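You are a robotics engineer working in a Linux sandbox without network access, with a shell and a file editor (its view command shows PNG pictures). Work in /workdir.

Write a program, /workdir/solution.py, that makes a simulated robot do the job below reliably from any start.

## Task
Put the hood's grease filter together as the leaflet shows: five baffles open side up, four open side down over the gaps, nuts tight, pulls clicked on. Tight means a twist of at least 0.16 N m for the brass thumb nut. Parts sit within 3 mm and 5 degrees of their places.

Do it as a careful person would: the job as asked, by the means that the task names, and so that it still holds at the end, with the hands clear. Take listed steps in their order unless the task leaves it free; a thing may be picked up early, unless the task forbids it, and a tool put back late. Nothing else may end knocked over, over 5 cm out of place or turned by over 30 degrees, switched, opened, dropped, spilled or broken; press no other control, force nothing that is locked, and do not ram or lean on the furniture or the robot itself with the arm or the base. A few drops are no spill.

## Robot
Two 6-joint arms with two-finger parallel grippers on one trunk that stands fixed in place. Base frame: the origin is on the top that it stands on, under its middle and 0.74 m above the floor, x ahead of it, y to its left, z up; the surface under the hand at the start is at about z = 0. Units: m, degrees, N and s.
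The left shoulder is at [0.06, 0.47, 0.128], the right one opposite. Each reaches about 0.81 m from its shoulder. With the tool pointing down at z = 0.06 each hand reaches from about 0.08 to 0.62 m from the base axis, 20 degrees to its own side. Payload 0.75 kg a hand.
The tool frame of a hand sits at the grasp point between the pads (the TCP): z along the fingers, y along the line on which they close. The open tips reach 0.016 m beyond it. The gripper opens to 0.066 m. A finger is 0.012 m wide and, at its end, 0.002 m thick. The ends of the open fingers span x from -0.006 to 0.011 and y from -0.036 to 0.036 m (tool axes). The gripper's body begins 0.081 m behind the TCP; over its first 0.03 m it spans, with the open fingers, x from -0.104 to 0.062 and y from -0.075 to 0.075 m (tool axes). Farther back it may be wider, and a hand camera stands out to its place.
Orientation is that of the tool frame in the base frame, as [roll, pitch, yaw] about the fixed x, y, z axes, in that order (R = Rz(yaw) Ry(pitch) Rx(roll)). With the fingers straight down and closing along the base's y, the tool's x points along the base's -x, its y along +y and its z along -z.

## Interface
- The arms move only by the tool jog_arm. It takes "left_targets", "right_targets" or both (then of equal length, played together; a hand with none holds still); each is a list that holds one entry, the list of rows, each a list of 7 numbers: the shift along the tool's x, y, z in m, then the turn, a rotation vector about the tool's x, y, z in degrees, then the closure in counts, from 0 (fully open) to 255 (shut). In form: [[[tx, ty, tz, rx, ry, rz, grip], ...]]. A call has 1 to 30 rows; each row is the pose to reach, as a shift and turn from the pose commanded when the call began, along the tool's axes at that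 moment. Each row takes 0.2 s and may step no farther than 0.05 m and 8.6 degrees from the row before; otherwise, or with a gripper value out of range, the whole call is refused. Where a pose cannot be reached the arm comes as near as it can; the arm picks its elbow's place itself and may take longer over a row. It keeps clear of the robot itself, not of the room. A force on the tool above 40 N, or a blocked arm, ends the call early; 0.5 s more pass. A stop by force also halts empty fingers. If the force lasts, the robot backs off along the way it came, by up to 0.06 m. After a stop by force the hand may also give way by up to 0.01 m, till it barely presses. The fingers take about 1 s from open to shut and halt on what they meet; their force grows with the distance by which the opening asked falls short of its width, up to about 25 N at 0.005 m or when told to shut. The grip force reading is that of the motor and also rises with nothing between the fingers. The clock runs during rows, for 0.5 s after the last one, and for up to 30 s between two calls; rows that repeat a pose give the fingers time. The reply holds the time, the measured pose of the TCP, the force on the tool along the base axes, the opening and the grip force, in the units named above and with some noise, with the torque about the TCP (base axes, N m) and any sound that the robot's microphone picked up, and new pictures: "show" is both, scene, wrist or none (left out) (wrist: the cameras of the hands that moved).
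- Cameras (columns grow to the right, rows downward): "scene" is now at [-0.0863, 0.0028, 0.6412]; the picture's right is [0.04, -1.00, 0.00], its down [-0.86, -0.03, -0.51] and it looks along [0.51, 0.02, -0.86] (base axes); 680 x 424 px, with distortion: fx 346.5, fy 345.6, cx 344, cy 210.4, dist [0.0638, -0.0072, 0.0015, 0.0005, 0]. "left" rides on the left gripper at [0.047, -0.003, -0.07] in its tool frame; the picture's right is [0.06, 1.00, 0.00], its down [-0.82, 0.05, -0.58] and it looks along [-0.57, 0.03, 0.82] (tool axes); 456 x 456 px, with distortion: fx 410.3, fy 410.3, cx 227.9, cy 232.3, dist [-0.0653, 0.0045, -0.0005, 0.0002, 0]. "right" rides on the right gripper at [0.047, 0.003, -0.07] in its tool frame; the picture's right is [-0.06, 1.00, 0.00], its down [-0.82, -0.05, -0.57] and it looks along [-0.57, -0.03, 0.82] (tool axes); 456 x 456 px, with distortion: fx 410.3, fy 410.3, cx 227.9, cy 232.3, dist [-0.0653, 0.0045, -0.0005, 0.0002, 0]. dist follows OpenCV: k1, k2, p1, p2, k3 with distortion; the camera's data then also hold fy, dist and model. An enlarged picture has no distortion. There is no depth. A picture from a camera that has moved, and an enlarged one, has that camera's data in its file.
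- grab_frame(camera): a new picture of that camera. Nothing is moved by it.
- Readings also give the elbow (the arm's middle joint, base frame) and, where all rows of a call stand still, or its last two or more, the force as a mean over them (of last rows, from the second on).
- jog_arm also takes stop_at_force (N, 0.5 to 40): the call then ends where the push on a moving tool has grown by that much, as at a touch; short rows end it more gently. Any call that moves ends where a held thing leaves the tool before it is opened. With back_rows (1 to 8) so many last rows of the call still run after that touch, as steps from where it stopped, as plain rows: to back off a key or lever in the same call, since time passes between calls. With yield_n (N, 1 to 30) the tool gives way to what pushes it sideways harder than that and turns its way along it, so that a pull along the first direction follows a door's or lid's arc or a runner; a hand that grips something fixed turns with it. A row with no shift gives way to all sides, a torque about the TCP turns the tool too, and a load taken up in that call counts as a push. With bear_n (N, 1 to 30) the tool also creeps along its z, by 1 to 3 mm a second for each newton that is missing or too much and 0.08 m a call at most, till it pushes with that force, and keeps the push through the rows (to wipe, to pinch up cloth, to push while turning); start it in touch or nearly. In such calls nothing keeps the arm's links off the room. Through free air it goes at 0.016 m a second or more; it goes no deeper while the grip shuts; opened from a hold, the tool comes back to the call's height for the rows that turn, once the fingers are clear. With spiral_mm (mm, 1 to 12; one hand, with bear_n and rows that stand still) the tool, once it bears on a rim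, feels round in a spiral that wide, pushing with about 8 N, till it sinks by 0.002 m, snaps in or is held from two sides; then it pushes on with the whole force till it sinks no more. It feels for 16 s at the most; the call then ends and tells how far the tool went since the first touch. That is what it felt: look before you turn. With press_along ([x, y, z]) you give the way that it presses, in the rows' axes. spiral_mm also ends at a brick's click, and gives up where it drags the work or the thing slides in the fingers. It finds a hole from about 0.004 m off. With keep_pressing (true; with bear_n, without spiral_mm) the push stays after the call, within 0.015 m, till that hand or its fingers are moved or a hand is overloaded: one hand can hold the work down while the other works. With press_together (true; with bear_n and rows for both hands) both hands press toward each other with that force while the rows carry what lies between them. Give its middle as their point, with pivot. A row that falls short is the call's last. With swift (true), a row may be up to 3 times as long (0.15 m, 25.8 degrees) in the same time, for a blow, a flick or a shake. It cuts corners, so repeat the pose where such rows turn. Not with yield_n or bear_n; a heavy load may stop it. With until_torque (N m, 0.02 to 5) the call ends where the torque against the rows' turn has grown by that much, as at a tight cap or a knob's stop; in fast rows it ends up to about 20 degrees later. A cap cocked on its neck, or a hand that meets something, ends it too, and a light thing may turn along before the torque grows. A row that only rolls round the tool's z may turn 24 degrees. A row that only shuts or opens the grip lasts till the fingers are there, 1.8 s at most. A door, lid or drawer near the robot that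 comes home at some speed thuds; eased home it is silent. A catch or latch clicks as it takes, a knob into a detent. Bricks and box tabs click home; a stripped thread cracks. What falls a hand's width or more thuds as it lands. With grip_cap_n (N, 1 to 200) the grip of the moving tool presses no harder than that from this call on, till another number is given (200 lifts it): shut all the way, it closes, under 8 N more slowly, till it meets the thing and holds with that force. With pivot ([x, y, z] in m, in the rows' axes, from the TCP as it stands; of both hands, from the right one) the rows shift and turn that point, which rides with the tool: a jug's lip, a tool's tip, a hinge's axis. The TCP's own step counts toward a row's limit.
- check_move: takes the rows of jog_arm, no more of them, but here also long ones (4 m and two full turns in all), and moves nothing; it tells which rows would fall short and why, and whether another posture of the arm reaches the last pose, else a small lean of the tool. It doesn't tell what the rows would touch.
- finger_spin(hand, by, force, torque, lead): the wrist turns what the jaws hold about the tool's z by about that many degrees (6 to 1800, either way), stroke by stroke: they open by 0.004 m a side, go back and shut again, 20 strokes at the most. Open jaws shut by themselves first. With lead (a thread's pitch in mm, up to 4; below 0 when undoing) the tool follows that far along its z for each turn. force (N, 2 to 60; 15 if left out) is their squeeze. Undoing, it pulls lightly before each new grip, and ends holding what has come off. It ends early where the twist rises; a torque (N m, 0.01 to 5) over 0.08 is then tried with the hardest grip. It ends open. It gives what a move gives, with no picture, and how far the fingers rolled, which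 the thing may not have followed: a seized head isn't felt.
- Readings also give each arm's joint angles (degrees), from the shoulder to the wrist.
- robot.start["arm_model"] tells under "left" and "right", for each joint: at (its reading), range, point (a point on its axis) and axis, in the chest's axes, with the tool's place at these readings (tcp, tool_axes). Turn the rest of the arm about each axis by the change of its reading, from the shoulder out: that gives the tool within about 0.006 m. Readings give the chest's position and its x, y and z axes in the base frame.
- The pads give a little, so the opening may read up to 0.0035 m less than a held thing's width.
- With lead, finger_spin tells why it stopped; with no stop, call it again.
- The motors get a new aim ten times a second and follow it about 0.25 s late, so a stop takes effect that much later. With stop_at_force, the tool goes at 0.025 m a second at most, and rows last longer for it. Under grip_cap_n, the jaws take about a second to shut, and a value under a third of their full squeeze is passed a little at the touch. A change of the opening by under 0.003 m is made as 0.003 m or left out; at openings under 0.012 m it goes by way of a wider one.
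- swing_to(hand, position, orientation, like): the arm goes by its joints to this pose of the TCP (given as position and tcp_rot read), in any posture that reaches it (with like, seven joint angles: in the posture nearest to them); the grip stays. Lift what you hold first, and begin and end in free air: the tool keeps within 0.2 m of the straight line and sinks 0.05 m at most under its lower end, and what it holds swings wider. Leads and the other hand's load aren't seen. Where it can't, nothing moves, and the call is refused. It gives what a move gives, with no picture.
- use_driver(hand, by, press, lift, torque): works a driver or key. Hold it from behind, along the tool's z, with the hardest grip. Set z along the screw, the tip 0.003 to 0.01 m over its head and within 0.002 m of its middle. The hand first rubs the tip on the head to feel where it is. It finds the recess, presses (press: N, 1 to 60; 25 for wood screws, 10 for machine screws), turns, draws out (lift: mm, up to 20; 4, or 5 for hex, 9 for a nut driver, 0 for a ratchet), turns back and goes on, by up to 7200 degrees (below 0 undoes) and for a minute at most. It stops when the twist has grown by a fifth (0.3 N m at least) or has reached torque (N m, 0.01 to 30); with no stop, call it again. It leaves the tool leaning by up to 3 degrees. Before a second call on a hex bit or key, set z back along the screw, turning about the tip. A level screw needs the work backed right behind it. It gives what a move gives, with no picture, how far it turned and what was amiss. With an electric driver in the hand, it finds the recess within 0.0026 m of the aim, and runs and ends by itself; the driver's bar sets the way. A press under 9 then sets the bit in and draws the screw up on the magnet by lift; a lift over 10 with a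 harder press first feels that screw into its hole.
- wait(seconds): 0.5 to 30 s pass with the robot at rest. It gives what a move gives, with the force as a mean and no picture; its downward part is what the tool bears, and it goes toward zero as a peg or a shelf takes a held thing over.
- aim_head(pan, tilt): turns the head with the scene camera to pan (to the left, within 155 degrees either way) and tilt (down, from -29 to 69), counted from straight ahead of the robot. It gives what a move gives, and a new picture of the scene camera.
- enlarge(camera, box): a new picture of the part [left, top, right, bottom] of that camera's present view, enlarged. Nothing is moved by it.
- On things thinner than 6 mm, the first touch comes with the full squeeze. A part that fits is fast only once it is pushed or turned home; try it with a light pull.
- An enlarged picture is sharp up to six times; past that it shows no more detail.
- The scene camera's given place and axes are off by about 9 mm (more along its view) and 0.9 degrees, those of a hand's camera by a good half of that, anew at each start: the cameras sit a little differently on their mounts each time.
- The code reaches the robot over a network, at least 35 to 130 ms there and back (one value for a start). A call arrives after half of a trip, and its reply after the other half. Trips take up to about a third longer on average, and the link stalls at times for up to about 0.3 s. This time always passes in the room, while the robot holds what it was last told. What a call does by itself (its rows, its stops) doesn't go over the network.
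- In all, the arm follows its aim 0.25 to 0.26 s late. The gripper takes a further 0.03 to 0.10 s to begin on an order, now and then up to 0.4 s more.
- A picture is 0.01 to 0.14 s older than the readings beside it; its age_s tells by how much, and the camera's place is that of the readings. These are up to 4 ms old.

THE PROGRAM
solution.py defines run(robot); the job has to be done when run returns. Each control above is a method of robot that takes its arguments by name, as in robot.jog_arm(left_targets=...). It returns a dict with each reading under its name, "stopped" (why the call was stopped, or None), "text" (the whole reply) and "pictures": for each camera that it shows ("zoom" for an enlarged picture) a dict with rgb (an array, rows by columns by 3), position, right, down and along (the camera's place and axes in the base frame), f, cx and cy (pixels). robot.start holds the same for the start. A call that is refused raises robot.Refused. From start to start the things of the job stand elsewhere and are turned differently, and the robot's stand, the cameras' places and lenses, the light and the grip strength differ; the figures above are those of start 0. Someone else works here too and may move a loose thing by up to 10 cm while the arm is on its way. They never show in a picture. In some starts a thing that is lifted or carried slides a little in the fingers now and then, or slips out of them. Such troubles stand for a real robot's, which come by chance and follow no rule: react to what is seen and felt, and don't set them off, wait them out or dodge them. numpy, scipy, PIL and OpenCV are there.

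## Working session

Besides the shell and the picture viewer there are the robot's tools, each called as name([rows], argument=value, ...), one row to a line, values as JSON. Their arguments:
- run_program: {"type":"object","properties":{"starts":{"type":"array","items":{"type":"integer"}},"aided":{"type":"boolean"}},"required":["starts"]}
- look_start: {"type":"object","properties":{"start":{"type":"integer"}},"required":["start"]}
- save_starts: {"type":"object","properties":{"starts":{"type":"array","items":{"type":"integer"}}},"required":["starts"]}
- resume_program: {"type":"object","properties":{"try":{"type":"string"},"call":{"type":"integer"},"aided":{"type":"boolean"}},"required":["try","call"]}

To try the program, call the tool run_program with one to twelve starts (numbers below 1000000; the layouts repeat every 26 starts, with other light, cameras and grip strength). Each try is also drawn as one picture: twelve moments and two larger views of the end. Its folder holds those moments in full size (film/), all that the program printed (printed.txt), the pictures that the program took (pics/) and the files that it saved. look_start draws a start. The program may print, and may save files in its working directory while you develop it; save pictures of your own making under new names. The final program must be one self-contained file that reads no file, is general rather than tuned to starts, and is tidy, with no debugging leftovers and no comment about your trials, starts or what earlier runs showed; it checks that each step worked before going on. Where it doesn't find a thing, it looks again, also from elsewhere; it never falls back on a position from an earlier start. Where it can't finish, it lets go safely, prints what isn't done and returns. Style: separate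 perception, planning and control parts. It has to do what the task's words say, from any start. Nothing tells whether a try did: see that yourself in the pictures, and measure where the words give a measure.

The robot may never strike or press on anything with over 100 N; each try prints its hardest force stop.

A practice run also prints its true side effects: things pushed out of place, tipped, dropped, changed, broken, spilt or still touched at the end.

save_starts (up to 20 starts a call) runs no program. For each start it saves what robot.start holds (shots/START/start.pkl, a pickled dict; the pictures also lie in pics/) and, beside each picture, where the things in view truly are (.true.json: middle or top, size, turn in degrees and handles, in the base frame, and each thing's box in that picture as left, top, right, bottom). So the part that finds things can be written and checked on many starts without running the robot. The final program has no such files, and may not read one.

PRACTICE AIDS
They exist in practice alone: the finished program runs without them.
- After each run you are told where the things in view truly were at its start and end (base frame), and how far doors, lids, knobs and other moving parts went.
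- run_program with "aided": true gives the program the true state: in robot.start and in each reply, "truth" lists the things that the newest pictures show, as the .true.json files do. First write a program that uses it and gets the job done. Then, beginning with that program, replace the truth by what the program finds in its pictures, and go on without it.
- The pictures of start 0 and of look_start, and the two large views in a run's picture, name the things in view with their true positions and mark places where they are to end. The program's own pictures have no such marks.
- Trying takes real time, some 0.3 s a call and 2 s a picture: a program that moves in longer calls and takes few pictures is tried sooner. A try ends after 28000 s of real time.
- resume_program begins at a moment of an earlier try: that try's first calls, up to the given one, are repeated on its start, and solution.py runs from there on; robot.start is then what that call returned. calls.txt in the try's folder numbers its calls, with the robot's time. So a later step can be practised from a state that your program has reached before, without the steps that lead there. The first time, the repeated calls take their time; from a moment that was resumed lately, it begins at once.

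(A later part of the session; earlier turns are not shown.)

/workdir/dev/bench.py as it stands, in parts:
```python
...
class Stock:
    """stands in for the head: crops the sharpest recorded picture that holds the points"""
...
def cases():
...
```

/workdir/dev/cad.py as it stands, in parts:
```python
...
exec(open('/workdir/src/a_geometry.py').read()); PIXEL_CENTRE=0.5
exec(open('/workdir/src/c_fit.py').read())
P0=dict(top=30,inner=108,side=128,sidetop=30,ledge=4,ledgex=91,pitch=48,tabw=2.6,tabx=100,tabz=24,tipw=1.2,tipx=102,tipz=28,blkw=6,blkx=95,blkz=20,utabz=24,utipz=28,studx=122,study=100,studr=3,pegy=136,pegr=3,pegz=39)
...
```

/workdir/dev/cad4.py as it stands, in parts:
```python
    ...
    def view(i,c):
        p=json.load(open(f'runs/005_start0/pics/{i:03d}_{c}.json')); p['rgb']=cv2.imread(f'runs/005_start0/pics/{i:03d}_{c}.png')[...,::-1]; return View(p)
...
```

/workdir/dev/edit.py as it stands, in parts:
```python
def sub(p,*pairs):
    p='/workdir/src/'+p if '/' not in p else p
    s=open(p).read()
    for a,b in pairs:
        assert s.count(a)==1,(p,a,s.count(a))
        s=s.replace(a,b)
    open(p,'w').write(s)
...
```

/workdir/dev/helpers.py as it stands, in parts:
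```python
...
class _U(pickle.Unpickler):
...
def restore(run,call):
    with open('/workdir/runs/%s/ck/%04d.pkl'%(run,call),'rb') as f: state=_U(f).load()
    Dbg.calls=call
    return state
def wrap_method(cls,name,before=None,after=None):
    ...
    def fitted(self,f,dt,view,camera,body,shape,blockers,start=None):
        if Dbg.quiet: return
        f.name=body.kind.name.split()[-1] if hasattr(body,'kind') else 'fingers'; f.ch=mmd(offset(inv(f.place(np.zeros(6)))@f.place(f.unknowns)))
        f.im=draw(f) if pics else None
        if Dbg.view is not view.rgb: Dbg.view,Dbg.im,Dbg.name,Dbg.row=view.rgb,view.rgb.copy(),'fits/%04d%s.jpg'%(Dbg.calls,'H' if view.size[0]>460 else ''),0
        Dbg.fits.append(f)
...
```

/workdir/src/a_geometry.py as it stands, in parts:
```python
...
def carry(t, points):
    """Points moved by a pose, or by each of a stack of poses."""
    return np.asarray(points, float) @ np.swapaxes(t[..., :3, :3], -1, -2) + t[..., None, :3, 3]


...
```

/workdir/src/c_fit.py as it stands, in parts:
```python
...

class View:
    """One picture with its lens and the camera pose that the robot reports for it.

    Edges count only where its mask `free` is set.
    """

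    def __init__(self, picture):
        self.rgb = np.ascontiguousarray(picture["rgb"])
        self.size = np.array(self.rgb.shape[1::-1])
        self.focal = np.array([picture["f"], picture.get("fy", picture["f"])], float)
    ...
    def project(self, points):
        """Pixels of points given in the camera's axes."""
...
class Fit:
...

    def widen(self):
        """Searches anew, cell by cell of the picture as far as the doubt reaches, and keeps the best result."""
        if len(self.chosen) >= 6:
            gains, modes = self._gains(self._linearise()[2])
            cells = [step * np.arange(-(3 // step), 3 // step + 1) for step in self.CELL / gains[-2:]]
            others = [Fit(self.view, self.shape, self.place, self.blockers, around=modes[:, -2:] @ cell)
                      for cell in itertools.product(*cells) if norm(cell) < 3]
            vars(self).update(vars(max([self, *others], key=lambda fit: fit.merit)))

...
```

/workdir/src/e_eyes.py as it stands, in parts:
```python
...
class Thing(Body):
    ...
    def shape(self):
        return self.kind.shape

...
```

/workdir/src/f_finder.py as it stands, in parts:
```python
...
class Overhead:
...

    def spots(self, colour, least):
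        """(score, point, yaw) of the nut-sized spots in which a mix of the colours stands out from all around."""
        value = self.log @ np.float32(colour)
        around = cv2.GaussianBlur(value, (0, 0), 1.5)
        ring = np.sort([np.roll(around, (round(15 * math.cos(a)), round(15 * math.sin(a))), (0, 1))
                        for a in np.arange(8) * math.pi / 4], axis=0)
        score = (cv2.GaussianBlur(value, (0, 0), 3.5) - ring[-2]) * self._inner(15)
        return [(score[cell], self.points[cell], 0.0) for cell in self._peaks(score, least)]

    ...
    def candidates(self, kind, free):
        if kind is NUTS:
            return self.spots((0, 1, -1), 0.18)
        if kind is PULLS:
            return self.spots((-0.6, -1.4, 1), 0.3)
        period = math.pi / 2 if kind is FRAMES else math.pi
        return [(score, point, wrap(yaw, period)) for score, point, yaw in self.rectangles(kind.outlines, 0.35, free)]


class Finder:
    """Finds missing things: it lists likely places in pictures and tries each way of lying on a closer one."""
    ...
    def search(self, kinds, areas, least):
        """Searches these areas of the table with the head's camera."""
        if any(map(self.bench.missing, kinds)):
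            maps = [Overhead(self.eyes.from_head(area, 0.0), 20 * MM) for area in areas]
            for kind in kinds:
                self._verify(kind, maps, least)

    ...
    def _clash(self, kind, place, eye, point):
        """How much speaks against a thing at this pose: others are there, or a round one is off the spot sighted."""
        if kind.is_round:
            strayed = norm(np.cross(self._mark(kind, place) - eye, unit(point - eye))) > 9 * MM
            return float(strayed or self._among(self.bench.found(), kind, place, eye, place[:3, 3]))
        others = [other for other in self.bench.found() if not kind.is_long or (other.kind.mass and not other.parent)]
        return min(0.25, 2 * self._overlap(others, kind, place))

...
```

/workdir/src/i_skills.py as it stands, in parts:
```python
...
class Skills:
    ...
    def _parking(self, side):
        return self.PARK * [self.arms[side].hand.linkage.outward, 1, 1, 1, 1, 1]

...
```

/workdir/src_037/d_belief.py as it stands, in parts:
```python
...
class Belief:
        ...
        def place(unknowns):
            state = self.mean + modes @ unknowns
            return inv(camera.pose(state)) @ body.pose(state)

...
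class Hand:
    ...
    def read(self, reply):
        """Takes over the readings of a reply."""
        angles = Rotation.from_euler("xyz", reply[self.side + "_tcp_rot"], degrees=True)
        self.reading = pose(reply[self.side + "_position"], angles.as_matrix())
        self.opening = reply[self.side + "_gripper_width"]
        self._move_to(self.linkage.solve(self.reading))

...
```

```bash
cd /workdir/dev; sed -i 's/unit(point - eye))) > 9 \* MM/unit(point - eye))) > 12 * MM/' ../src/f_finder.py; cat > /tmp/bfill.py <<'E'
exec(open('/workdir/dev/bench.py').read().split("if __name__")[0])
cv2.setNumThreads(1)
def fill(fit,colour):
    v=fit.view; m=np.zeros(v.rgb.shape[:2],np.uint8)
    for _,corners in fit.shape.solids: cv2.fillConvexPoly(m,cv2.convexHull(v.project(carry(fit.fitted,corners)).round().astype(np.int32)),1)
    k=v.focal[0]/fit.fitted[2,3]*MM
    dist=cv2.distanceTransform(1-m,cv2.DIST_L2,3); ring=(dist>0.7*k)&(dist<3*k); val=v.log@np.float32(colour)
    a,b=val[m>0],val[ring]
    if not len(a) or not len(b): return 0,0
    level=(np.median(a)+np.median(b))/2
    return (a>level).mean()+(b<level).mean()-1,np.median(a)-np.median(b)
C=cases(); out=[]
c0=Finder._clash
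def clash(self,kind,place,eye,point):
    r=c0(self,kind,place,eye,point); f=max(S,key=lambda f:f.merit); S.clear()
    if 0.5<f.support and kind is PULLS: out.append('%s%.2f f%.2f/%.2f t%.0f'%('X'*int(r),f.support,*fill(f,(-0.6,-1.4,1)),math.acos(np.clip(place[2,2],-1,1))/DEG)+('(%.0f %.0f)'%(*place[:2,3]*1000,))*(f.support<0.8))
    return 1
Finder._clash=clash; S=[]; wrap_method(Finder,'_best',after=lambda self,r,*a:S.append(r[0]))
for n,(run,ck,nxt,key) in enumerate(C):
    if str(n) not in sys.argv: continue
    job=restore(run,nxt if key=='survey' else ck)
    for s in SIDES: job.bench.hands[s].joints=job.skills._parking(s)
    job.eyes.from_head=Stock(job,run,range(ck,nxt+1)); job.finder.refuted=[]
    for t in job.bench.things:
        if t.kind is PULLS: t.found=False
    out.clear(); t0=time.time(); job.finder.search([PULLS],Finder.TILES,0.7)
    print(n,run[9:],' | '.join(out),flush=True)
E
export OMP_NUM_THREADS=1 OPENBLAS_NUM_THREADS=1; (python3 /tmp/bfill.py 8 9 16 18 28 49 50 > /tmp/s1.txt 2>&1 &  python3 /tmp/bfill.py 51 58 62 63 64 65 > /tmp/s2.txt 2>&1; wait); cat /tmp/s1.txt /tmp/s2.txt | cut -c1-400
```

```text
8 131 0.80 f0.87/0.99 t2(288 -659) | X0.69 f-0.21/-0.04 t96(559 -295) | X0.60 f0.12/0.15 t100(-56 710) | 0.56 f0.54/0.89 t180(295 -670) | 0.52 f-0.04/-0.01 t12(559 -310) | 0.74 f0.26/0.29 t94(439 -145) | 0.60 f-0.05/-0.12 t94(-58 693) | 0.51 f0.02/0.00 t9(557 -259)
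9 131 0.80 f0.86/0.98 t2(289 -658) | X0.68 f-0.20/-0.04 t96(559 -280) | X0.80 f0.86/0.99 t2 | 0.62 f0.24/0.11 t86(-43 710) | 0.92 f0.61/0.96 t11 | 0.53 f-0.07/-0.02 t14(558 -309) | 0.62 f0.16/0.21 t75(2 740)
16 134 0.95 f0.84/0.97 t2 | 0.73 f0.70/0.59 t159(350 -196) | X0.95 f0.87/0.96 t2
18 134 0.76 f0.58/0.62 t96(418 -187) | 0.92 f0.75/0.80 t4
28 137 0.90 f0.81/0.78 t3 | 0.77 f0.78/0.53 t179(200 -94)
49 114 0.63 f0.58/0.66 t94(192 -346) | 0.96 f0.58/0.51 t2 | X0.61 f0.10/0.03 t83(558 -42) | 0.51 f0.27/0.44 t169(557 -117) | X0.51 f0.14/0.26 t82(230 -99)
50 116 0.71 f0.76/0.95 t179(264 -469) | 0.93 f0.61/0.54 t2 | X0.62 f0.11/0.03 t84(485 -107) | 0.55 f0.11/0.11 t71(212 -123)
51 119 0.94 f0.58/0.46 t2 | X0.53 f-0.25/-0.05 t85(559 -86) | 0.55 f0.29/0.25 t169(555 -44) | 0.54 f-0.02/-0.02 t121(222 -118) | 0.55 f0.24/0.36 t171(558 -123) | 0.87 f0.75/0.86 t2
58 131 0.90 f0.88/1.01 t2 | 0.92 f0.62/0.63 t2 | X0.64 f-0.21/-0.04 t96(561 -297) | 0.53 f0.34/0.18 t85(-32 706) | X0.66 f-0.21/-0.04 t96(561 -282) | 0.71 f0.89/1.01 t77(291 -664) | 0.54 f0.13/0.13 t175(559 -264)
62 141 0.92 f0.88/0.96 t2 | 0.97 f0.59/0.49 t2 | X0.68 f-0.28/-0.06 t90(559 -93) | X0.74 f-0.31/-0.05 t93(557 -79) | X0.91 f0.87/0.96 t2 | 0.51 f0.27/0.41 t171(556 -120) | X0.60 f0.19/0.05 t88(565 -45) | 0.56 f0.00/0.00 t119(218 -117)
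63 142 0.69 f0.78/1.01 t179(265 -471) | 0.96 f0.59/0.56 t2 | 0.60 f0.15/0.29 t82(224 -106) | 0.60 f0.34/0.28 t103(222 514)
64 151 0.71 f0.78/0.94 t179(208 -437) | 0.93 f0.61/0.55 t2 | X0.63 f0.13/0.15 t83(226 -93) | 0.64 f0.30/0.12 t115(221 511)
65 155 0.92 f0.87/0.97 t2 | 0.97 f0.59/0.51 t2 | X0.93 f0.87/0.97 t2 | X0.51 f0.10/0.04 t95(453 -113) | X0.93 f0.87/0.97 t2 | 0.55 f-0.01/-0.01 t114(217 -111) | X0.50 f0.26/0.14 t93(455 -380) | 0.53 f0.16/0.08 t13(216 509)
```

```bash
cd /workdir/dev; cat > /tmp/x.py <<'E'
from edit import *
sub('c_fit.py',('''class View:
''','''def yellowness(log_picture):
    return log_picture[..., 1] - log_picture[..., 2]


def blackness(log_picture):
    return -log_picture.max(axis=2)


class View:
'''),
('''    def widen(self):''','''    def darkness(self):
        """How cleanly the fitted shape covers a dark spot: 1 if all within is darker than all around, 0 by chance."""
        outside, values = np.ones_like(self.view.free), blackness(self.view.log)
        for _, corners in self.shape.solids:
            pixels = self.view.project(carry(self.fitted, corners)).round().astype(np.int32)
            cv2.fillConvexPoly(outside, cv2.convexHull(pixels), 0)
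        distance = cv2.distanceTransform(outside, cv2.DIST_L2, 3) * self.fitted[2, 3] / self.view.focal[0]
        within, around = values[outside == 0], values[(distance > 0.7 * MM) & (distance < 3 * MM)]
        if not len(within) or not len(around):
            return 0.0
        level = (np.median(within) + np.median(around)) / 2
        return (within > level).mean() + (around < level).mean() - 1

    def widen(self):'''))
sub('f_finder.py',
('''    def spots(self, colour, least):
        """(score, point, yaw) of the nut-sized spots in which a mix of the colours stands out from all around."""
        value = self.log @ np.float32(colour)
''','''    def spots(self, tint, least):
        """(score, point, yaw) of the nut-sized spots in which a tint stands out from all around."""
        value = tint(self.log)
'''),
('self.spots((0, 1, -1), 0.18)','self.spots(yellowness, 0.18)'),('self.spots((-0.6, -1.4, 1), 0.3)','self.spots(blackness, 0.25)'))
E
PYTHONPATH=. python3 /tmp/x.py; sed -i "s/'%s%.2f f%.2f\/%.2f t%.0f'%('X'\*int(r),f.support,\*fill(f,(-0.6,-1.4,1))/'%s%.2f f%.2f t%.0f'%('X'*int(r),f.support,f.darkness()/" /tmp/bfill.py; sed -i "s/^Finder._clash=clash;/wrap_method(Overhead,'candidates',after=lambda self,r,*a:CC.extend(r)); CC=[]; Finder._clash=clash;/; s/print(n,run\[9:\],' | '.join(out),flush=True)/print(n,run[9:],' | '.join(out),'\\\\n      ',*['%.2f(%.0f %.0f)'%(s,*p[:2]*1000) for s,p,y in sorted(CC,key=lambda c:-c[0])[:10]],flush=True); CC.clear()/" /tmp/bfill.py
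export OMP_NUM_THREADS=1 OPENBLAS_NUM_THREADS=1; (python3 /tmp/bfill.py 8 9 16 18 28 49 50 > /tmp/s1.txt 2>&1 &  python3 /tmp/bfill.py 51 58 62 63 64 65 > /tmp/s2.txt 2>&1; wait); cat /tmp/s1.txt /tmp/s2.txt | cut -c1-300
```

```text
8 131 0.80 f0.86 t2(288 -659) | 0.56 f0.53 t180(295 -670) | X0.61 f0.11 t100(-57 709) | 0.70 f0.39 t94(439 -145) | 0.56 f0.13 t96(12 738) | 0.61 f0.21 t163(558 -244) | 0.64 f0.14 t95(432 -210) 
       1.02(732 -135) 0.98(276 -644) 0.96(276 -644) 0.69(295 -663) 0.65(295 -663) 0.61(-45 645) 0.61(723 -42) 0.61(724 -51) 0.60(-41 705) 0.56(666 -198)
9 131 0.80 f0.86 t2(289 -658) | X0.80 f0.85 t2 | 0.89 f0.59 t10 | 0.62 f0.25 t86(-43 710) | 0.52 f0.20 t88(424 -146) | 0.59 f0.14 t76(2 740) | 0.61 f-0.03 t95(-58 691) | 0.59 f0.19 t162(556 -243) 
       1.02(732 -135) 0.97(276 -644) 0.96(277 -645) 0.67(295 -663) 0.66(295 -663) 0.62(288 -53) 0.60(-45 645) 0.60(724 -51) 0.58(723 -41) 0.58(-41 703)
16 134 0.95 f0.83 t2 | 0.64 f0.60 t159(347 -196) | 0.73 f0.69 t159(350 -196) | X0.96 f0.85 t2 | 0.55 f-0.01 t89(412 -78) | 0.55 f0.17 t103(416 -89) | 0.66 f0.23 t89(434 -41) | X0.55 f0.10 t94(428 -3) | X0.78 f-0.35 t25(440 -134) 
       1.01(682 -24) 1.00(679 -11) 0.92(663 -12) 0.80(511 -306) 0.79(511 -306) 0.78(511 -306) 0.60(666 81) 0.60(669 67) 0.60(342 -192) 0.59(351 -197)
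18 134 0.73 f0.57 t96(418 -187) | 0.92 f0.74 t4 | 0.51 f0.06 t85(426 16) | 0.52 f0.17 t94(439 -43) | X0.53 f0.01 t87(423 69) | X0.85 f0.63 t2 | 0.62 f-0.14 t92(413 49) 
       0.62(405 -188) 0.62(405 -188) 0.62(405 -188) 0.61(405 -188) 0.61(405 -188) 0.61(405 -188) 0.61(405 -188) 0.61(405 -188) 0.60(676 85) 0.60(676 85)
28 137 0.92 f0.80 t3 | 0.77 f0.76 t179(200 -94) | 0.53 f0.06 t91(445 53) | X0.80 f-0.31 t26 
       0.56(364 -129) 0.56(364 -129) 0.56(364 -129) 0.55(367 -131) 0.54(366 -131) 0.54(366 -131) 0.54(366 -131) 0.54(366 -131) 0.51(192 -92) 0.51(192 -92)
49 114 0.63 f0.58 t94(192 -346) | 0.96 f0.55 t2 | X0.53 f0.31 t77(459 -380) | 0.70 f0.15 t63(208 -115) | X0.62 f0.17 t90(563 -113) | X0.61 f0.10 t83(558 -42) | 0.56 f0.24 t112(216 518) 
       1.01(733 97) 0.93(735 111) 0.87(718 96) 0.86(721 112) 0.84(183 -338) 0.84(393 -339) 0.83(183 -338) 0.83(393 -339) 0.81(393 -339) 0.81(183 -339)
50 116 0.71 f0.76 t179(264 -469) | 0.93 f0.55 t2 | 0.55 f0.06 t71(212 -123) | 0.51 f-0.24 t13(481 -120) | 0.54 f0.27 t103(461 -171) | 0.51 f0.31 t100(468 -212) 
       1.00(735 93) 0.99(735 108) 0.92(264 -467) 0.91(264 -467) 0.90(264 -467) 0.86(720 91) 0.80(390 -344) 0.78(390 -344) 0.77(390 -344) 0.76(388 -342)
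51 119 0.94 f0.55 t2 | 0.54 f-0.00 t121(222 -118) | X0.54 f0.22 t171(556 -123) | 0.54 f0.21 t11(222 514) | X0.53 f0.29 t78(461 -388) | 0.51 f0.29 t171(560 -44) | 0.87 f0.74 t2 | X0.56 f0.04 t70(459 519) 
       0.88(715 93) 0.83(388 -347) 0.81(388 -347) 0.74(391 -345) 0.73(391 -345) 0.51(610 57) 0.51(610 57) 0.50(666 28) 0.50(666 28) 0.49(673 -54)
58 131 0.90 f0.87 t2 | 0.92 f0.60 t2 | 0.71 f0.88 t77(291 -664) | 0.54 f0.32 t85(-32 706) | X0.52 f0.30 t78(-38 642) | X0.62 f0.16 t73(458 -583) 
       0.99(732 -137) 0.95(277 -647) 0.95(277 -647) 0.92(390 -546) 0.92(390 -546) 0.91(720 -137) 0.67(295 -663) 0.66(295 -665) 0.61(-39 705) 0.60(729 -53)
62 141 0.92 f0.87 t2 | 0.97 f0.55 t2 | X0.91 f0.86 t2 | 0.56 f0.01 t119(218 -117) | 0.51 f0.21 t171(556 -120) 
       1.02(366 -443) 1.01(366 -443) 1.00(735 109) 1.00(366 -443) 0.98(736 91) 0.88(721 90) 0.85(390 -344) 0.85(720 108) 0.85(388 -342) 0.84(390 -344)
63 142 0.69 f0.77 t179(265 -471) | 0.96 f0.53 t2 | 0.60 f0.15 t82(224 -106) | X0.54 f0.13 t73(462 518) | X0.52 f0.12 t98(459 -184) | 0.65 f0.35 t102(221 514) 
       0.99(736 102) 0.97(265 -470) 0.97(265 -470) 0.96(265 -470) 0.92(736 91) 0.84(721 102) 0.83(724 90) 0.81(391 -347) 0.79(391 -347) 0.78(391 -347)
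64 151 0.72 f0.76 t179(208 -437) | 0.96 f0.58 t2 | X0.61 f-0.03 t86(477 -96) | X0.63 f0.13 t83(226 -93) | 0.64 f0.24 t115(221 511) | 0.51 f0.30 t102(463 -166) 
       1.01(736 88) 0.99(733 103) 0.92(211 -438) 0.88(211 -438) 0.87(211 -440) 0.86(721 88) 0.85(715 102) 0.81(382 -332) 0.81(384 -333) 0.80(384 -333)
65 155 0.93 f0.87 t2 | 0.97 f0.52 t2 | X0.93 f0.87 t2 | 0.51 f0.31 t95(452 -113) | X0.93 f0.87 t2 | 0.70 f0.13 t67(221 514) 
       1.03(736 58) 1.01(736 82) 0.89(574 -258) 0.89(574 -258) 0.88(577 -257) 0.88(721 58) 0.86(384 -341) 0.85(720 79) 0.81(385 -341) 0.79(385 -341)
```

```bash
cd /workdir; ls; wc -l src/*.py; ls runs | tail -5
```

```text
a.png
dev
pics
runs
shots
solution.py
src
src_025
src_034
src_035
src_037
start0
   231 src/a_geometry.py
   230 src/b_models.py
   262 src/c_fit.py
   185 src/d_belief.py
   251 src/e_eyes.py
   308 src/f_finder.py
   340 src/g_planner.py
   146 src/h_arm.py
   473 src/i_skills.py
   208 src/j_job.py
  2634 total
037_start141
037_start142
037_start151
037_start155
038_start137
```

```bash
cd /workdir; cat src/f_finder.py
```

```text
# ======================================================================================
# Perception: searching for things
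# ======================================================================================

class Overhead:
    """A picture redrawn as a map of a level plane, with x along its columns and y along its rows."""

    CELL = 1.5 * MM
    XS, YS = np.arange(-0.08, 0.76, CELL), np.arange(-0.78, 0.78, CELL)

    def __init__(self, view, height):
        camera = view.camera.pose()
        self.view, self.eye = view, camera[:3, 3]
        points = np.dstack([*np.meshgrid(self.XS, self.YS), np.full((len(self.YS), len(self.XS)), height)])
        local = carry(inv(camera), points.reshape(-1, 3))
        pixels = view.project(local)
        seen = (view.contains(pixels) & (local[:, 2] > 0.05)).reshape(points.shape[:2])
        x, y, columns, rows = cv2.boundingRect(seen.astype(np.uint8))
        window = np.s_[y:y + max(rows, 1), x:x + max(columns, 1)]
        self.points, self.seen = points[window], seen[window].astype(np.uint8)
        self.grid = pixels.reshape(*seen.shape, 2)[window].astype(np.float32)
        blur = max(0.3, 0.4 * self.CELL * view.focal[0] / (self.eye[2] - height))
        self.log = cv2.remap(cv2.GaussianBlur(view.log, (0, 0), blur), self.grid, None, cv2.INTER_LINEAR,
                             borderMode=cv2.BORDER_REPLICATE)

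    def _inner(self, cells):
        square = np.ones((2 * cells + 1,) * 2, np.uint8)
        return cv2.erode(self.seen, square, borderType=cv2.BORDER_CONSTANT, borderValue=0)

    @staticmethod
    def _peaks(score, least):
        return zip(*np.nonzero((score > least) & (score == cv2.dilate(score, np.ones((13, 13))))))

    def spots(self, tint, least):
        """(score, point, yaw) of the nut-sized spots in which a tint stands out from all around."""
        value = tint(self.log)
        around = cv2.GaussianBlur(value, (0, 0), 1.5)
        ring = np.sort([np.roll(around, (round(15 * math.cos(a)), round(15 * math.sin(a))), (0, 1))
                        for a in np.arange(8) * math.pi / 4], axis=0)
        score = (cv2.GaussianBlur(value, (0, 0), 3.5) - ring[-2]) * self._inner(15)
        return [(score[cell], self.points[cell], 0.0) for cell in self._peaks(score, least)]

    def rectangles(self, outlines, least, free):
        """(score, point, yaw) of the places where edges form rectangles of these sizes about one middle.

        Edges count less where the picture's mask isn't `free`.
        """
        weights = np.maximum(cv2.remap(free, self.grid, None, cv2.INTER_NEAREST), np.float32(0.55)) * self._inner(3)
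        field = cv2.GaussianBlur(edge_field(self.log) * weights[..., None], (0, 0), 0.8)
        half, run, sides = math.ceil(norm(outlines[0]) / 2 / self.CELL), np.linspace(-0.5, 0.5, 400), []
        for length, width in outlines:
            end_share = max(0.3, width / (length + width))
            sides += [(np.c_[run * length, np.full(400, s * width / 2)], end_share - 1) for s in (1, -1)]
            sides += [(np.c_[np.full(400, s * length / 2), run * width], end_share) for s in (1, -1)]
        best, yaws = np.zeros((2, *self.seen.shape), np.float32)
        for yaw in np.arange(-90, 90, 2) * DEG:
            kernel = np.zeros((2 * half + 1,) * 2, np.float32)
            for points, weight in sides:
                columns, rows = (points @ rot(Z * yaw)[:2, :2].T / self.CELL + half).round().astype(int).T
                np.add.at(kernel, (rows, columns), weight / 800 / len(outlines))
            along = field @ np.float32([math.cos(2 * yaw), math.sin(2 * yaw)])
            score = cv2.filter2D(along, -1, kernel, borderType=cv2.BORDER_CONSTANT)
            yaws[score > best] = yaw
            best = np.maximum(best, score)
        return [(best[cell], self.points[cell], float(yaws[cell])) for cell in self._peaks(best, least)]

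    def candidates(self, kind, free):
        if kind is NUTS:
            return self.spots(yellowness, 0.18)
        if kind is PULLS:
            return self.spots(blackness, 0.25)
        period = math.pi / 2 if kind is FRAMES else math.pi
        return [(score, point, wrap(yaw, period)) for score, point, yaw in self.rectangles(kind.outlines, 0.35, free)]


class Finder:
    """Finds missing things: it lists likely places in pictures and tries each way of lying on a closer one."""

    TILES = [box((x - 0.2, x + 0.2), (y - 0.28, y + 0.28), (0,)) for y in (0.5, 0.17, -0.17, -0.5) for x in (0.2, 0.5)]
    CLEAR = 0.78

    def __init__(self, eyes):
        self.eyes, self.bench = eyes, eyes.bench
        self.refuted, self.lost = [], []

    def search(self, kinds, areas, least):
        """Searches these areas of the table with the head's camera."""
        if any(map(self.bench.missing, kinds)):
            maps = [Overhead(self.eyes.from_head(area, 0.0), 20 * MM) for area in areas]
            for kind in kinds:
                self._verify(kind, maps, least)

    def search_view(self, kinds, view, least):
        """Searches a picture of a hand's camera."""
        for kind in kinds:
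            self._verify(kind, [Overhead(view, 20 * MM)], least, view)

    def find_leaflet(self):
        """The leaflet stands behind the frame. If it doesn't show, that place is kept clear of all the same."""
        leaflet, (x, y, _) = self.bench.leaflet, self.bench.frame.pose()[:3, 3]
        leaflet.put(None, shift(x + 0.16, y), spread((12, 15, 0.5), (0.05, 1.5, 2)))
        self.eyes.see(self.eyes.from_head(carry(leaflet.pose(), LEAFLET.corners), 0.03), leaflet, 0.5)
        leaflet.found = True

    def lose(self, thing):
        """Notes that a thing has to be found anew."""
        self.lost.append(thing)
        thing.found, thing.pinned, thing.sureness = False, False, 0.0
        thing.set_loose(thing.pose(), spread(0, 0))

    def refute(self, thing):
        """Notes that a thing isn't where it was believed to lie, which makes that place a less likely one."""
        self.refuted.append((thing.kind, thing.pose()[:3, 3]))
        self.lose(thing)

    def around(self, thing, reach):
        """The loose parts that come within reach of a thing's middle."""
        return [other for other in self.bench.found() if other.kind.mass and not other.parent
                and other.shape.distance(carry(inv(other.pose()), [thing.pose()[:3, 3]]))[0] < reach]

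    def still_there(self, view, thing):
        """False, with the thing noted as lost, if it should show clearly in a picture and doesn't."""
        view = self.eyes.bare(view, thing)
        if self.eyes.see(view, thing, 0.44, spread((2, 2, 1), (1, 1, 1.5))):
            return True
        if self.eyes.fit(view, thing).extent < 25 or self._hidden(view.camera.pose()[:3, 3], thing.pose()[:3, 3]):
            return True
        self.refute(thing)
        return False

    def in_seat(self, thing, seat):
        """Whether a part that has left the fingers near a seat lies in it after all."""
        before, place = thing.pose(), self.bench.frame.pose() @ seat.above(0)
        if norm((before - place)[:2, 3]) > 0.1:
            return False
        thing.set_loose(place, spread(0, 0))
        seen = self.confirm(self.eyes.from_head(carry(place, thing.shape.corners), 0.03), thing, 0.64)
        if seen and seat.admits(*thing.misfit(place)) and thing.pose()[2, 2] * place[2, 2] > 0.98:
            thing.put(self.bench.frame, seat.above(0), spread(0.5, 0.3))
            thing.found = True
            return True
        thing.set_loose(before, spread(2, 2))
        return False

    def confirm(self, view, thing, least):
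        """Whether a closer picture shows a loose part as believed, and not the other way up."""
        place, relief = thing.pose(), self.bench.relief([thing])
        places = [place] + [place @ INVERTED] * (len(thing.kind.rests) > 1)
        fit, _ = self._best(self.eyes.bare(view, thing), thing, places, relief, 4)
        if fit.support >= least:
            self.eyes.learn(thing, fit)
        return fit.support >= least

    def _verify(self, kind, maps, least, close_view=None):
        """Tries the likeliest places of these maps, and lists them anew as long as that finds things."""
        tried, known, scales = [], None, [0.25 if kind.is_long else 1, 1, 1, 0.1, 0.1, 0.1]
        while self.bench.missing(kind) and known != self.bench.found():
            known, relief, missing = self.bench.found(), self.bench.relief(), self.bench.missing(kind)
            candidates = [(*candidate, overhead.eye) for overhead in maps
                          for candidate in overhead.candidates(kind, self.eyes.bare(overhead.view, missing[0]).free)]
            candidates.sort(key=lambda candidate: self._doubt(kind, candidate[1]) - candidate[0])
            budget = len(tried) + (12 if kind is BAFFLES else 6) + 2 * len(missing)
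            for _, point, yaw, eye in candidates:
                if len(tried) == budget or not self.bench.missing(kind):
                    break
                place = self._lying(kind, UPRIGHT, yaw, eye, point, relief)
                others = [other for other in self.bench.found() if not (kind.is_long and other in known)]
                if (any(norm(offset(inv(other) @ place) * scales) < 10 * MM for other in tried)
                        or self._hidden(eye, point) or self._among(others, kind, place, eye, point)):
                    continue
                tried.append(place)
                view = close_view or self.eyes.from_head(carry(place, kind.shape.corners), 0.025)
                if self._discover(view, kind, (yaw, eye, point), relief, least):
                    relief = self.bench.relief()

    def _discover(self, view, kind, sighting, relief, least):
        """Takes a missing thing as found if a picture shows it clearly, lying in some way where it was sighted.

        A part that nearly fits is tried again where that fit has put it, since it may rest otherwise there.
        """
        thing, (_, eye, point) = self.bench.missing(kind)[0], sighting
        thing.kind, results = kind, []
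        view = self.eyes.bare(view, thing)
        for scatter_mm in (8, 5, 3) if kind.is_long else (5, 3) if kind.is_round else (8,):
            places = [self._lying(kind, rest, *sighting, relief) for rest in kind.rests]
            results.append(self._best(view, thing, places, relief, scatter_mm))
            fit, place = results[-1][0], view.camera.pose() @ results[-1][0].fitted
            if fit.support < 0.55 or self._clarity(kind, fit) > self.CLEAR:
                break
            sighting = heading(place), eye, self._mark(kind, place)
        fit, lead = max(results, key=lambda result: result[0].merit)
        if self._clarity(kind, fit) - self._clash(kind, view.camera.pose() @ fit.fitted, eye, point) < least:
            return False
        self.eyes.learn(thing, fit)
        thing.found, thing.sureness = True, lead * (kind is BAFFLES)
        return True

    def _clash(self, kind, place, eye, point):
        """How much speaks against a thing at this pose: others are there, or a round one is off the spot sighted."""
        if kind.is_round:
            strayed = norm(np.cross(self._mark(kind, place) - eye, unit(point - eye))) > 12 * MM
            return float(strayed or self._among(self.bench.found(), kind, place, eye, place[:3, 3]))
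        others = [other for other in self.bench.found() if not kind.is_long or (other.kind.mass and not other.parent)]
        return min(0.25, 2 * self._overlap(others, kind, place))

    @staticmethod
    def _clarity(kind, fit):
        """How clearly a fit shows a thing. Any straight edge passes for a long part's side, so its ends count more."""
        if kind.is_long:
            return (fit.support + fit.pinned) / 2 - 0.08 * (kind is EDGEWISE)
        return fit.support + 0.2 * (kind is MATS)

    def _doubt(self, kind, point):
        return 0.15 * sum(other is kind and norm((point - place)[:2]) < 25 * MM for other, place in self.refuted)

    def _hidden(self, eye, point):
        solids = self.bench.fixtures[1:] + [(LEAFLET, self.bench.leaflet.pose())] * self.bench.leaflet.found
        solids += [solid for hand in self.bench.hands.values() for solid in hand.solids(hand.joints)]
        outside = [(shape, inv(place)) for shape, place in solids if shape.distance(carry(inv(place), [eye]))[0] > 0.01]
        return any(shape.hides(carry(back, [eye])[0], carry(back, [point]))[0] for shape, back in outside)

    def _among(self, others, kind, place, eye, point):
        """Whether a candidate is one of these things."""
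        if kind.is_round:
            ray = unit(point - eye)
            return any(norm(np.cross(other.pose()[:3, 3] - eye, ray)) < 13 * MM
                       for other in others if other.kind.is_round)
        return self._overlap(others, kind, place, 20 * MM) > (0.2 if kind.is_long else 0.4)

    @staticmethod
    def _overlap(others, kind, place, reach=0.0):
        """The largest share of a thing at this pose that lies within another, or at most `reach` above it."""
        points, shares = carry(place, kind.shape.skin(8 * MM) * [0.97, 0.9, 0.7]), [0.0]
        for other in others:
            local = carry(inv(other.pose()), points)
            if other.kind is FRAMES:
                shares.append((FRAME.distance(local) < reach / 4).mean())
            elif other.kind is not MATS or kind is MATS:
                low, high = other.shape.corners.min(axis=0), other.shape.corners.max(axis=0)
                shares.append(((local > low - reach * Z) & (local < high + reach * Z)).all(axis=1).mean())
        return max(shares)

    @staticmethod
    def _ground(kind, place, relief):
        """The height and the slope at which a thing at this pose would balance, and whether other things bear it."""
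        if not kind.mass:
            return 0.0, 0.0, False
        along = np.linspace(-1, 1, 40) * (5 * MM if kind.is_round else kind.ends[1, 0])
        heights = relief.under(place[:3, 3] + np.outer(along, rot(Z * heading(place))[:, 0]))
        halves = heights.reshape(2, -1).max(axis=1)
        uneven = bool(np.ptp(halves) > 2 * MM or halves.min() > 12 * MM)
        if kind.is_round:
            around = relief.under(place[:3, 3] + 13 * MM * np.array([spin[:3, 0] for spin in SPINS]))
            return float(halves.min()), 0.0, uneven or bool(around.max() > halves.min() + 2 * MM)
        slopes = (heights[20:] - heights[:20, None]) / (along[20:] - along[:20, None])
        levels = heights[:20, None] - slopes * along[:20, None]
        return float(levels.max()), float(slopes.flat[levels.argmax()]), uneven

    @staticmethod
    def _mark(kind, place):
        """The point by which a thing at this pose shows on a map: a round part's bulk, or else its top's middle."""
        heights = carry(place, kind.shape.corners)[:, 2]
        if kind.is_round:
            return np.r_[place[:2, 3] + place[:2, 2] * 5 * MM * (kind is PULLS), heights.min() + 9 * MM]
        return np.r_[place[:2, 3], 28 * MM if kind is FRAMES else heights.max()]

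    def _lying(self, kind, rest, yaw, eye, point, relief):
        """The pose of a thing that shows on the ray to a point and that lies in this way on what is under it."""
        lowest = kind.resting(rest, 0, 0, 0, yaw)
        mark = self._mark(kind, lowest)
        for level in np.arange(45, -1, -1) * MM:
            x, y, _ = eye + (point - eye) * (eye[2] - level - mark[2]) / (eye[2] - point[2]) - mark
            ground, slope, _ = self._ground(kind, flat(x, y, 0, yaw), relief)
            if level <= max(ground + 0.5 * MM, 15 * MM * (kind is BARS)):
                break
        pitch = -math.atan(slope) if level <= ground + MM else 0.0
        return flat(x, y, level + lowest[2, 3], yaw) @ turn(Y, pitch) @ rest

    def _suppose(self, thing, place, relief, scatter_mm):
        """Sets a thing at a pose, with as much doubt about its height and tilt as what it lies on leaves."""
        kind = thing.kind
        level, _, uneven = self._ground(kind, place, relief)
        tilted = abs(place[2, 2]) < math.cos(8 * DEG)
        if kind.is_round:
            height, turns = (3, (10, 10, 18)) if tilted else (3, (9, 9, 0.1)) if uneven else (0.5, (1, 1, 0.1))
        elif tilted or kind is EDGEWISE:
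            height, turns = 6, (7, 3.5, 2)
        elif uneven or (kind.mass and abs(carry(place, kind.shape.corners)[:, 2].min() - level) > 1.5 * MM):
            height, turns = 4, (3, 2.5, 2)
        else:
            height, turns = 0.4 if kind.mass else 0.05, (0.05, 0.05, 2)
        lengthwise = scatter_mm * (1.8 if kind.is_long else 1)
        thing.set_loose(place, spread((lengthwise, scatter_mm, 5 if kind is BARS else height), turns))

    def _best(self, view, thing, places, relief, scatter_mm):
        """Sets a thing at the best of some poses, of which the first is the likeliest; gives the fit and its lead."""
        fits, thing.pinned = [], False
        for place in places:
            self._suppose(thing, place, relief, scatter_mm)
            fits.append(self.eyes.pin(view, thing, self.eyes.fit(view, thing)))
            clearest = max(self._clarity(thing.kind, fit) for fit in fits)
            if len(fits) == 2 and thing.kind.is_long and clearest > self.CLEAR:
                break
        head_start = np.clip(0.6 * thing.sureness, 1.8, 12)
        merits = np.array([fit.merit - head_start * min(k, 3) for k, fit in enumerate(fits)])
        best = int(merits.argmax())
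        self._suppose(thing, places[best], relief, scatter_mm)
        return fits[best], merits[best] - np.delete(merits, best).max(initial=0)
```

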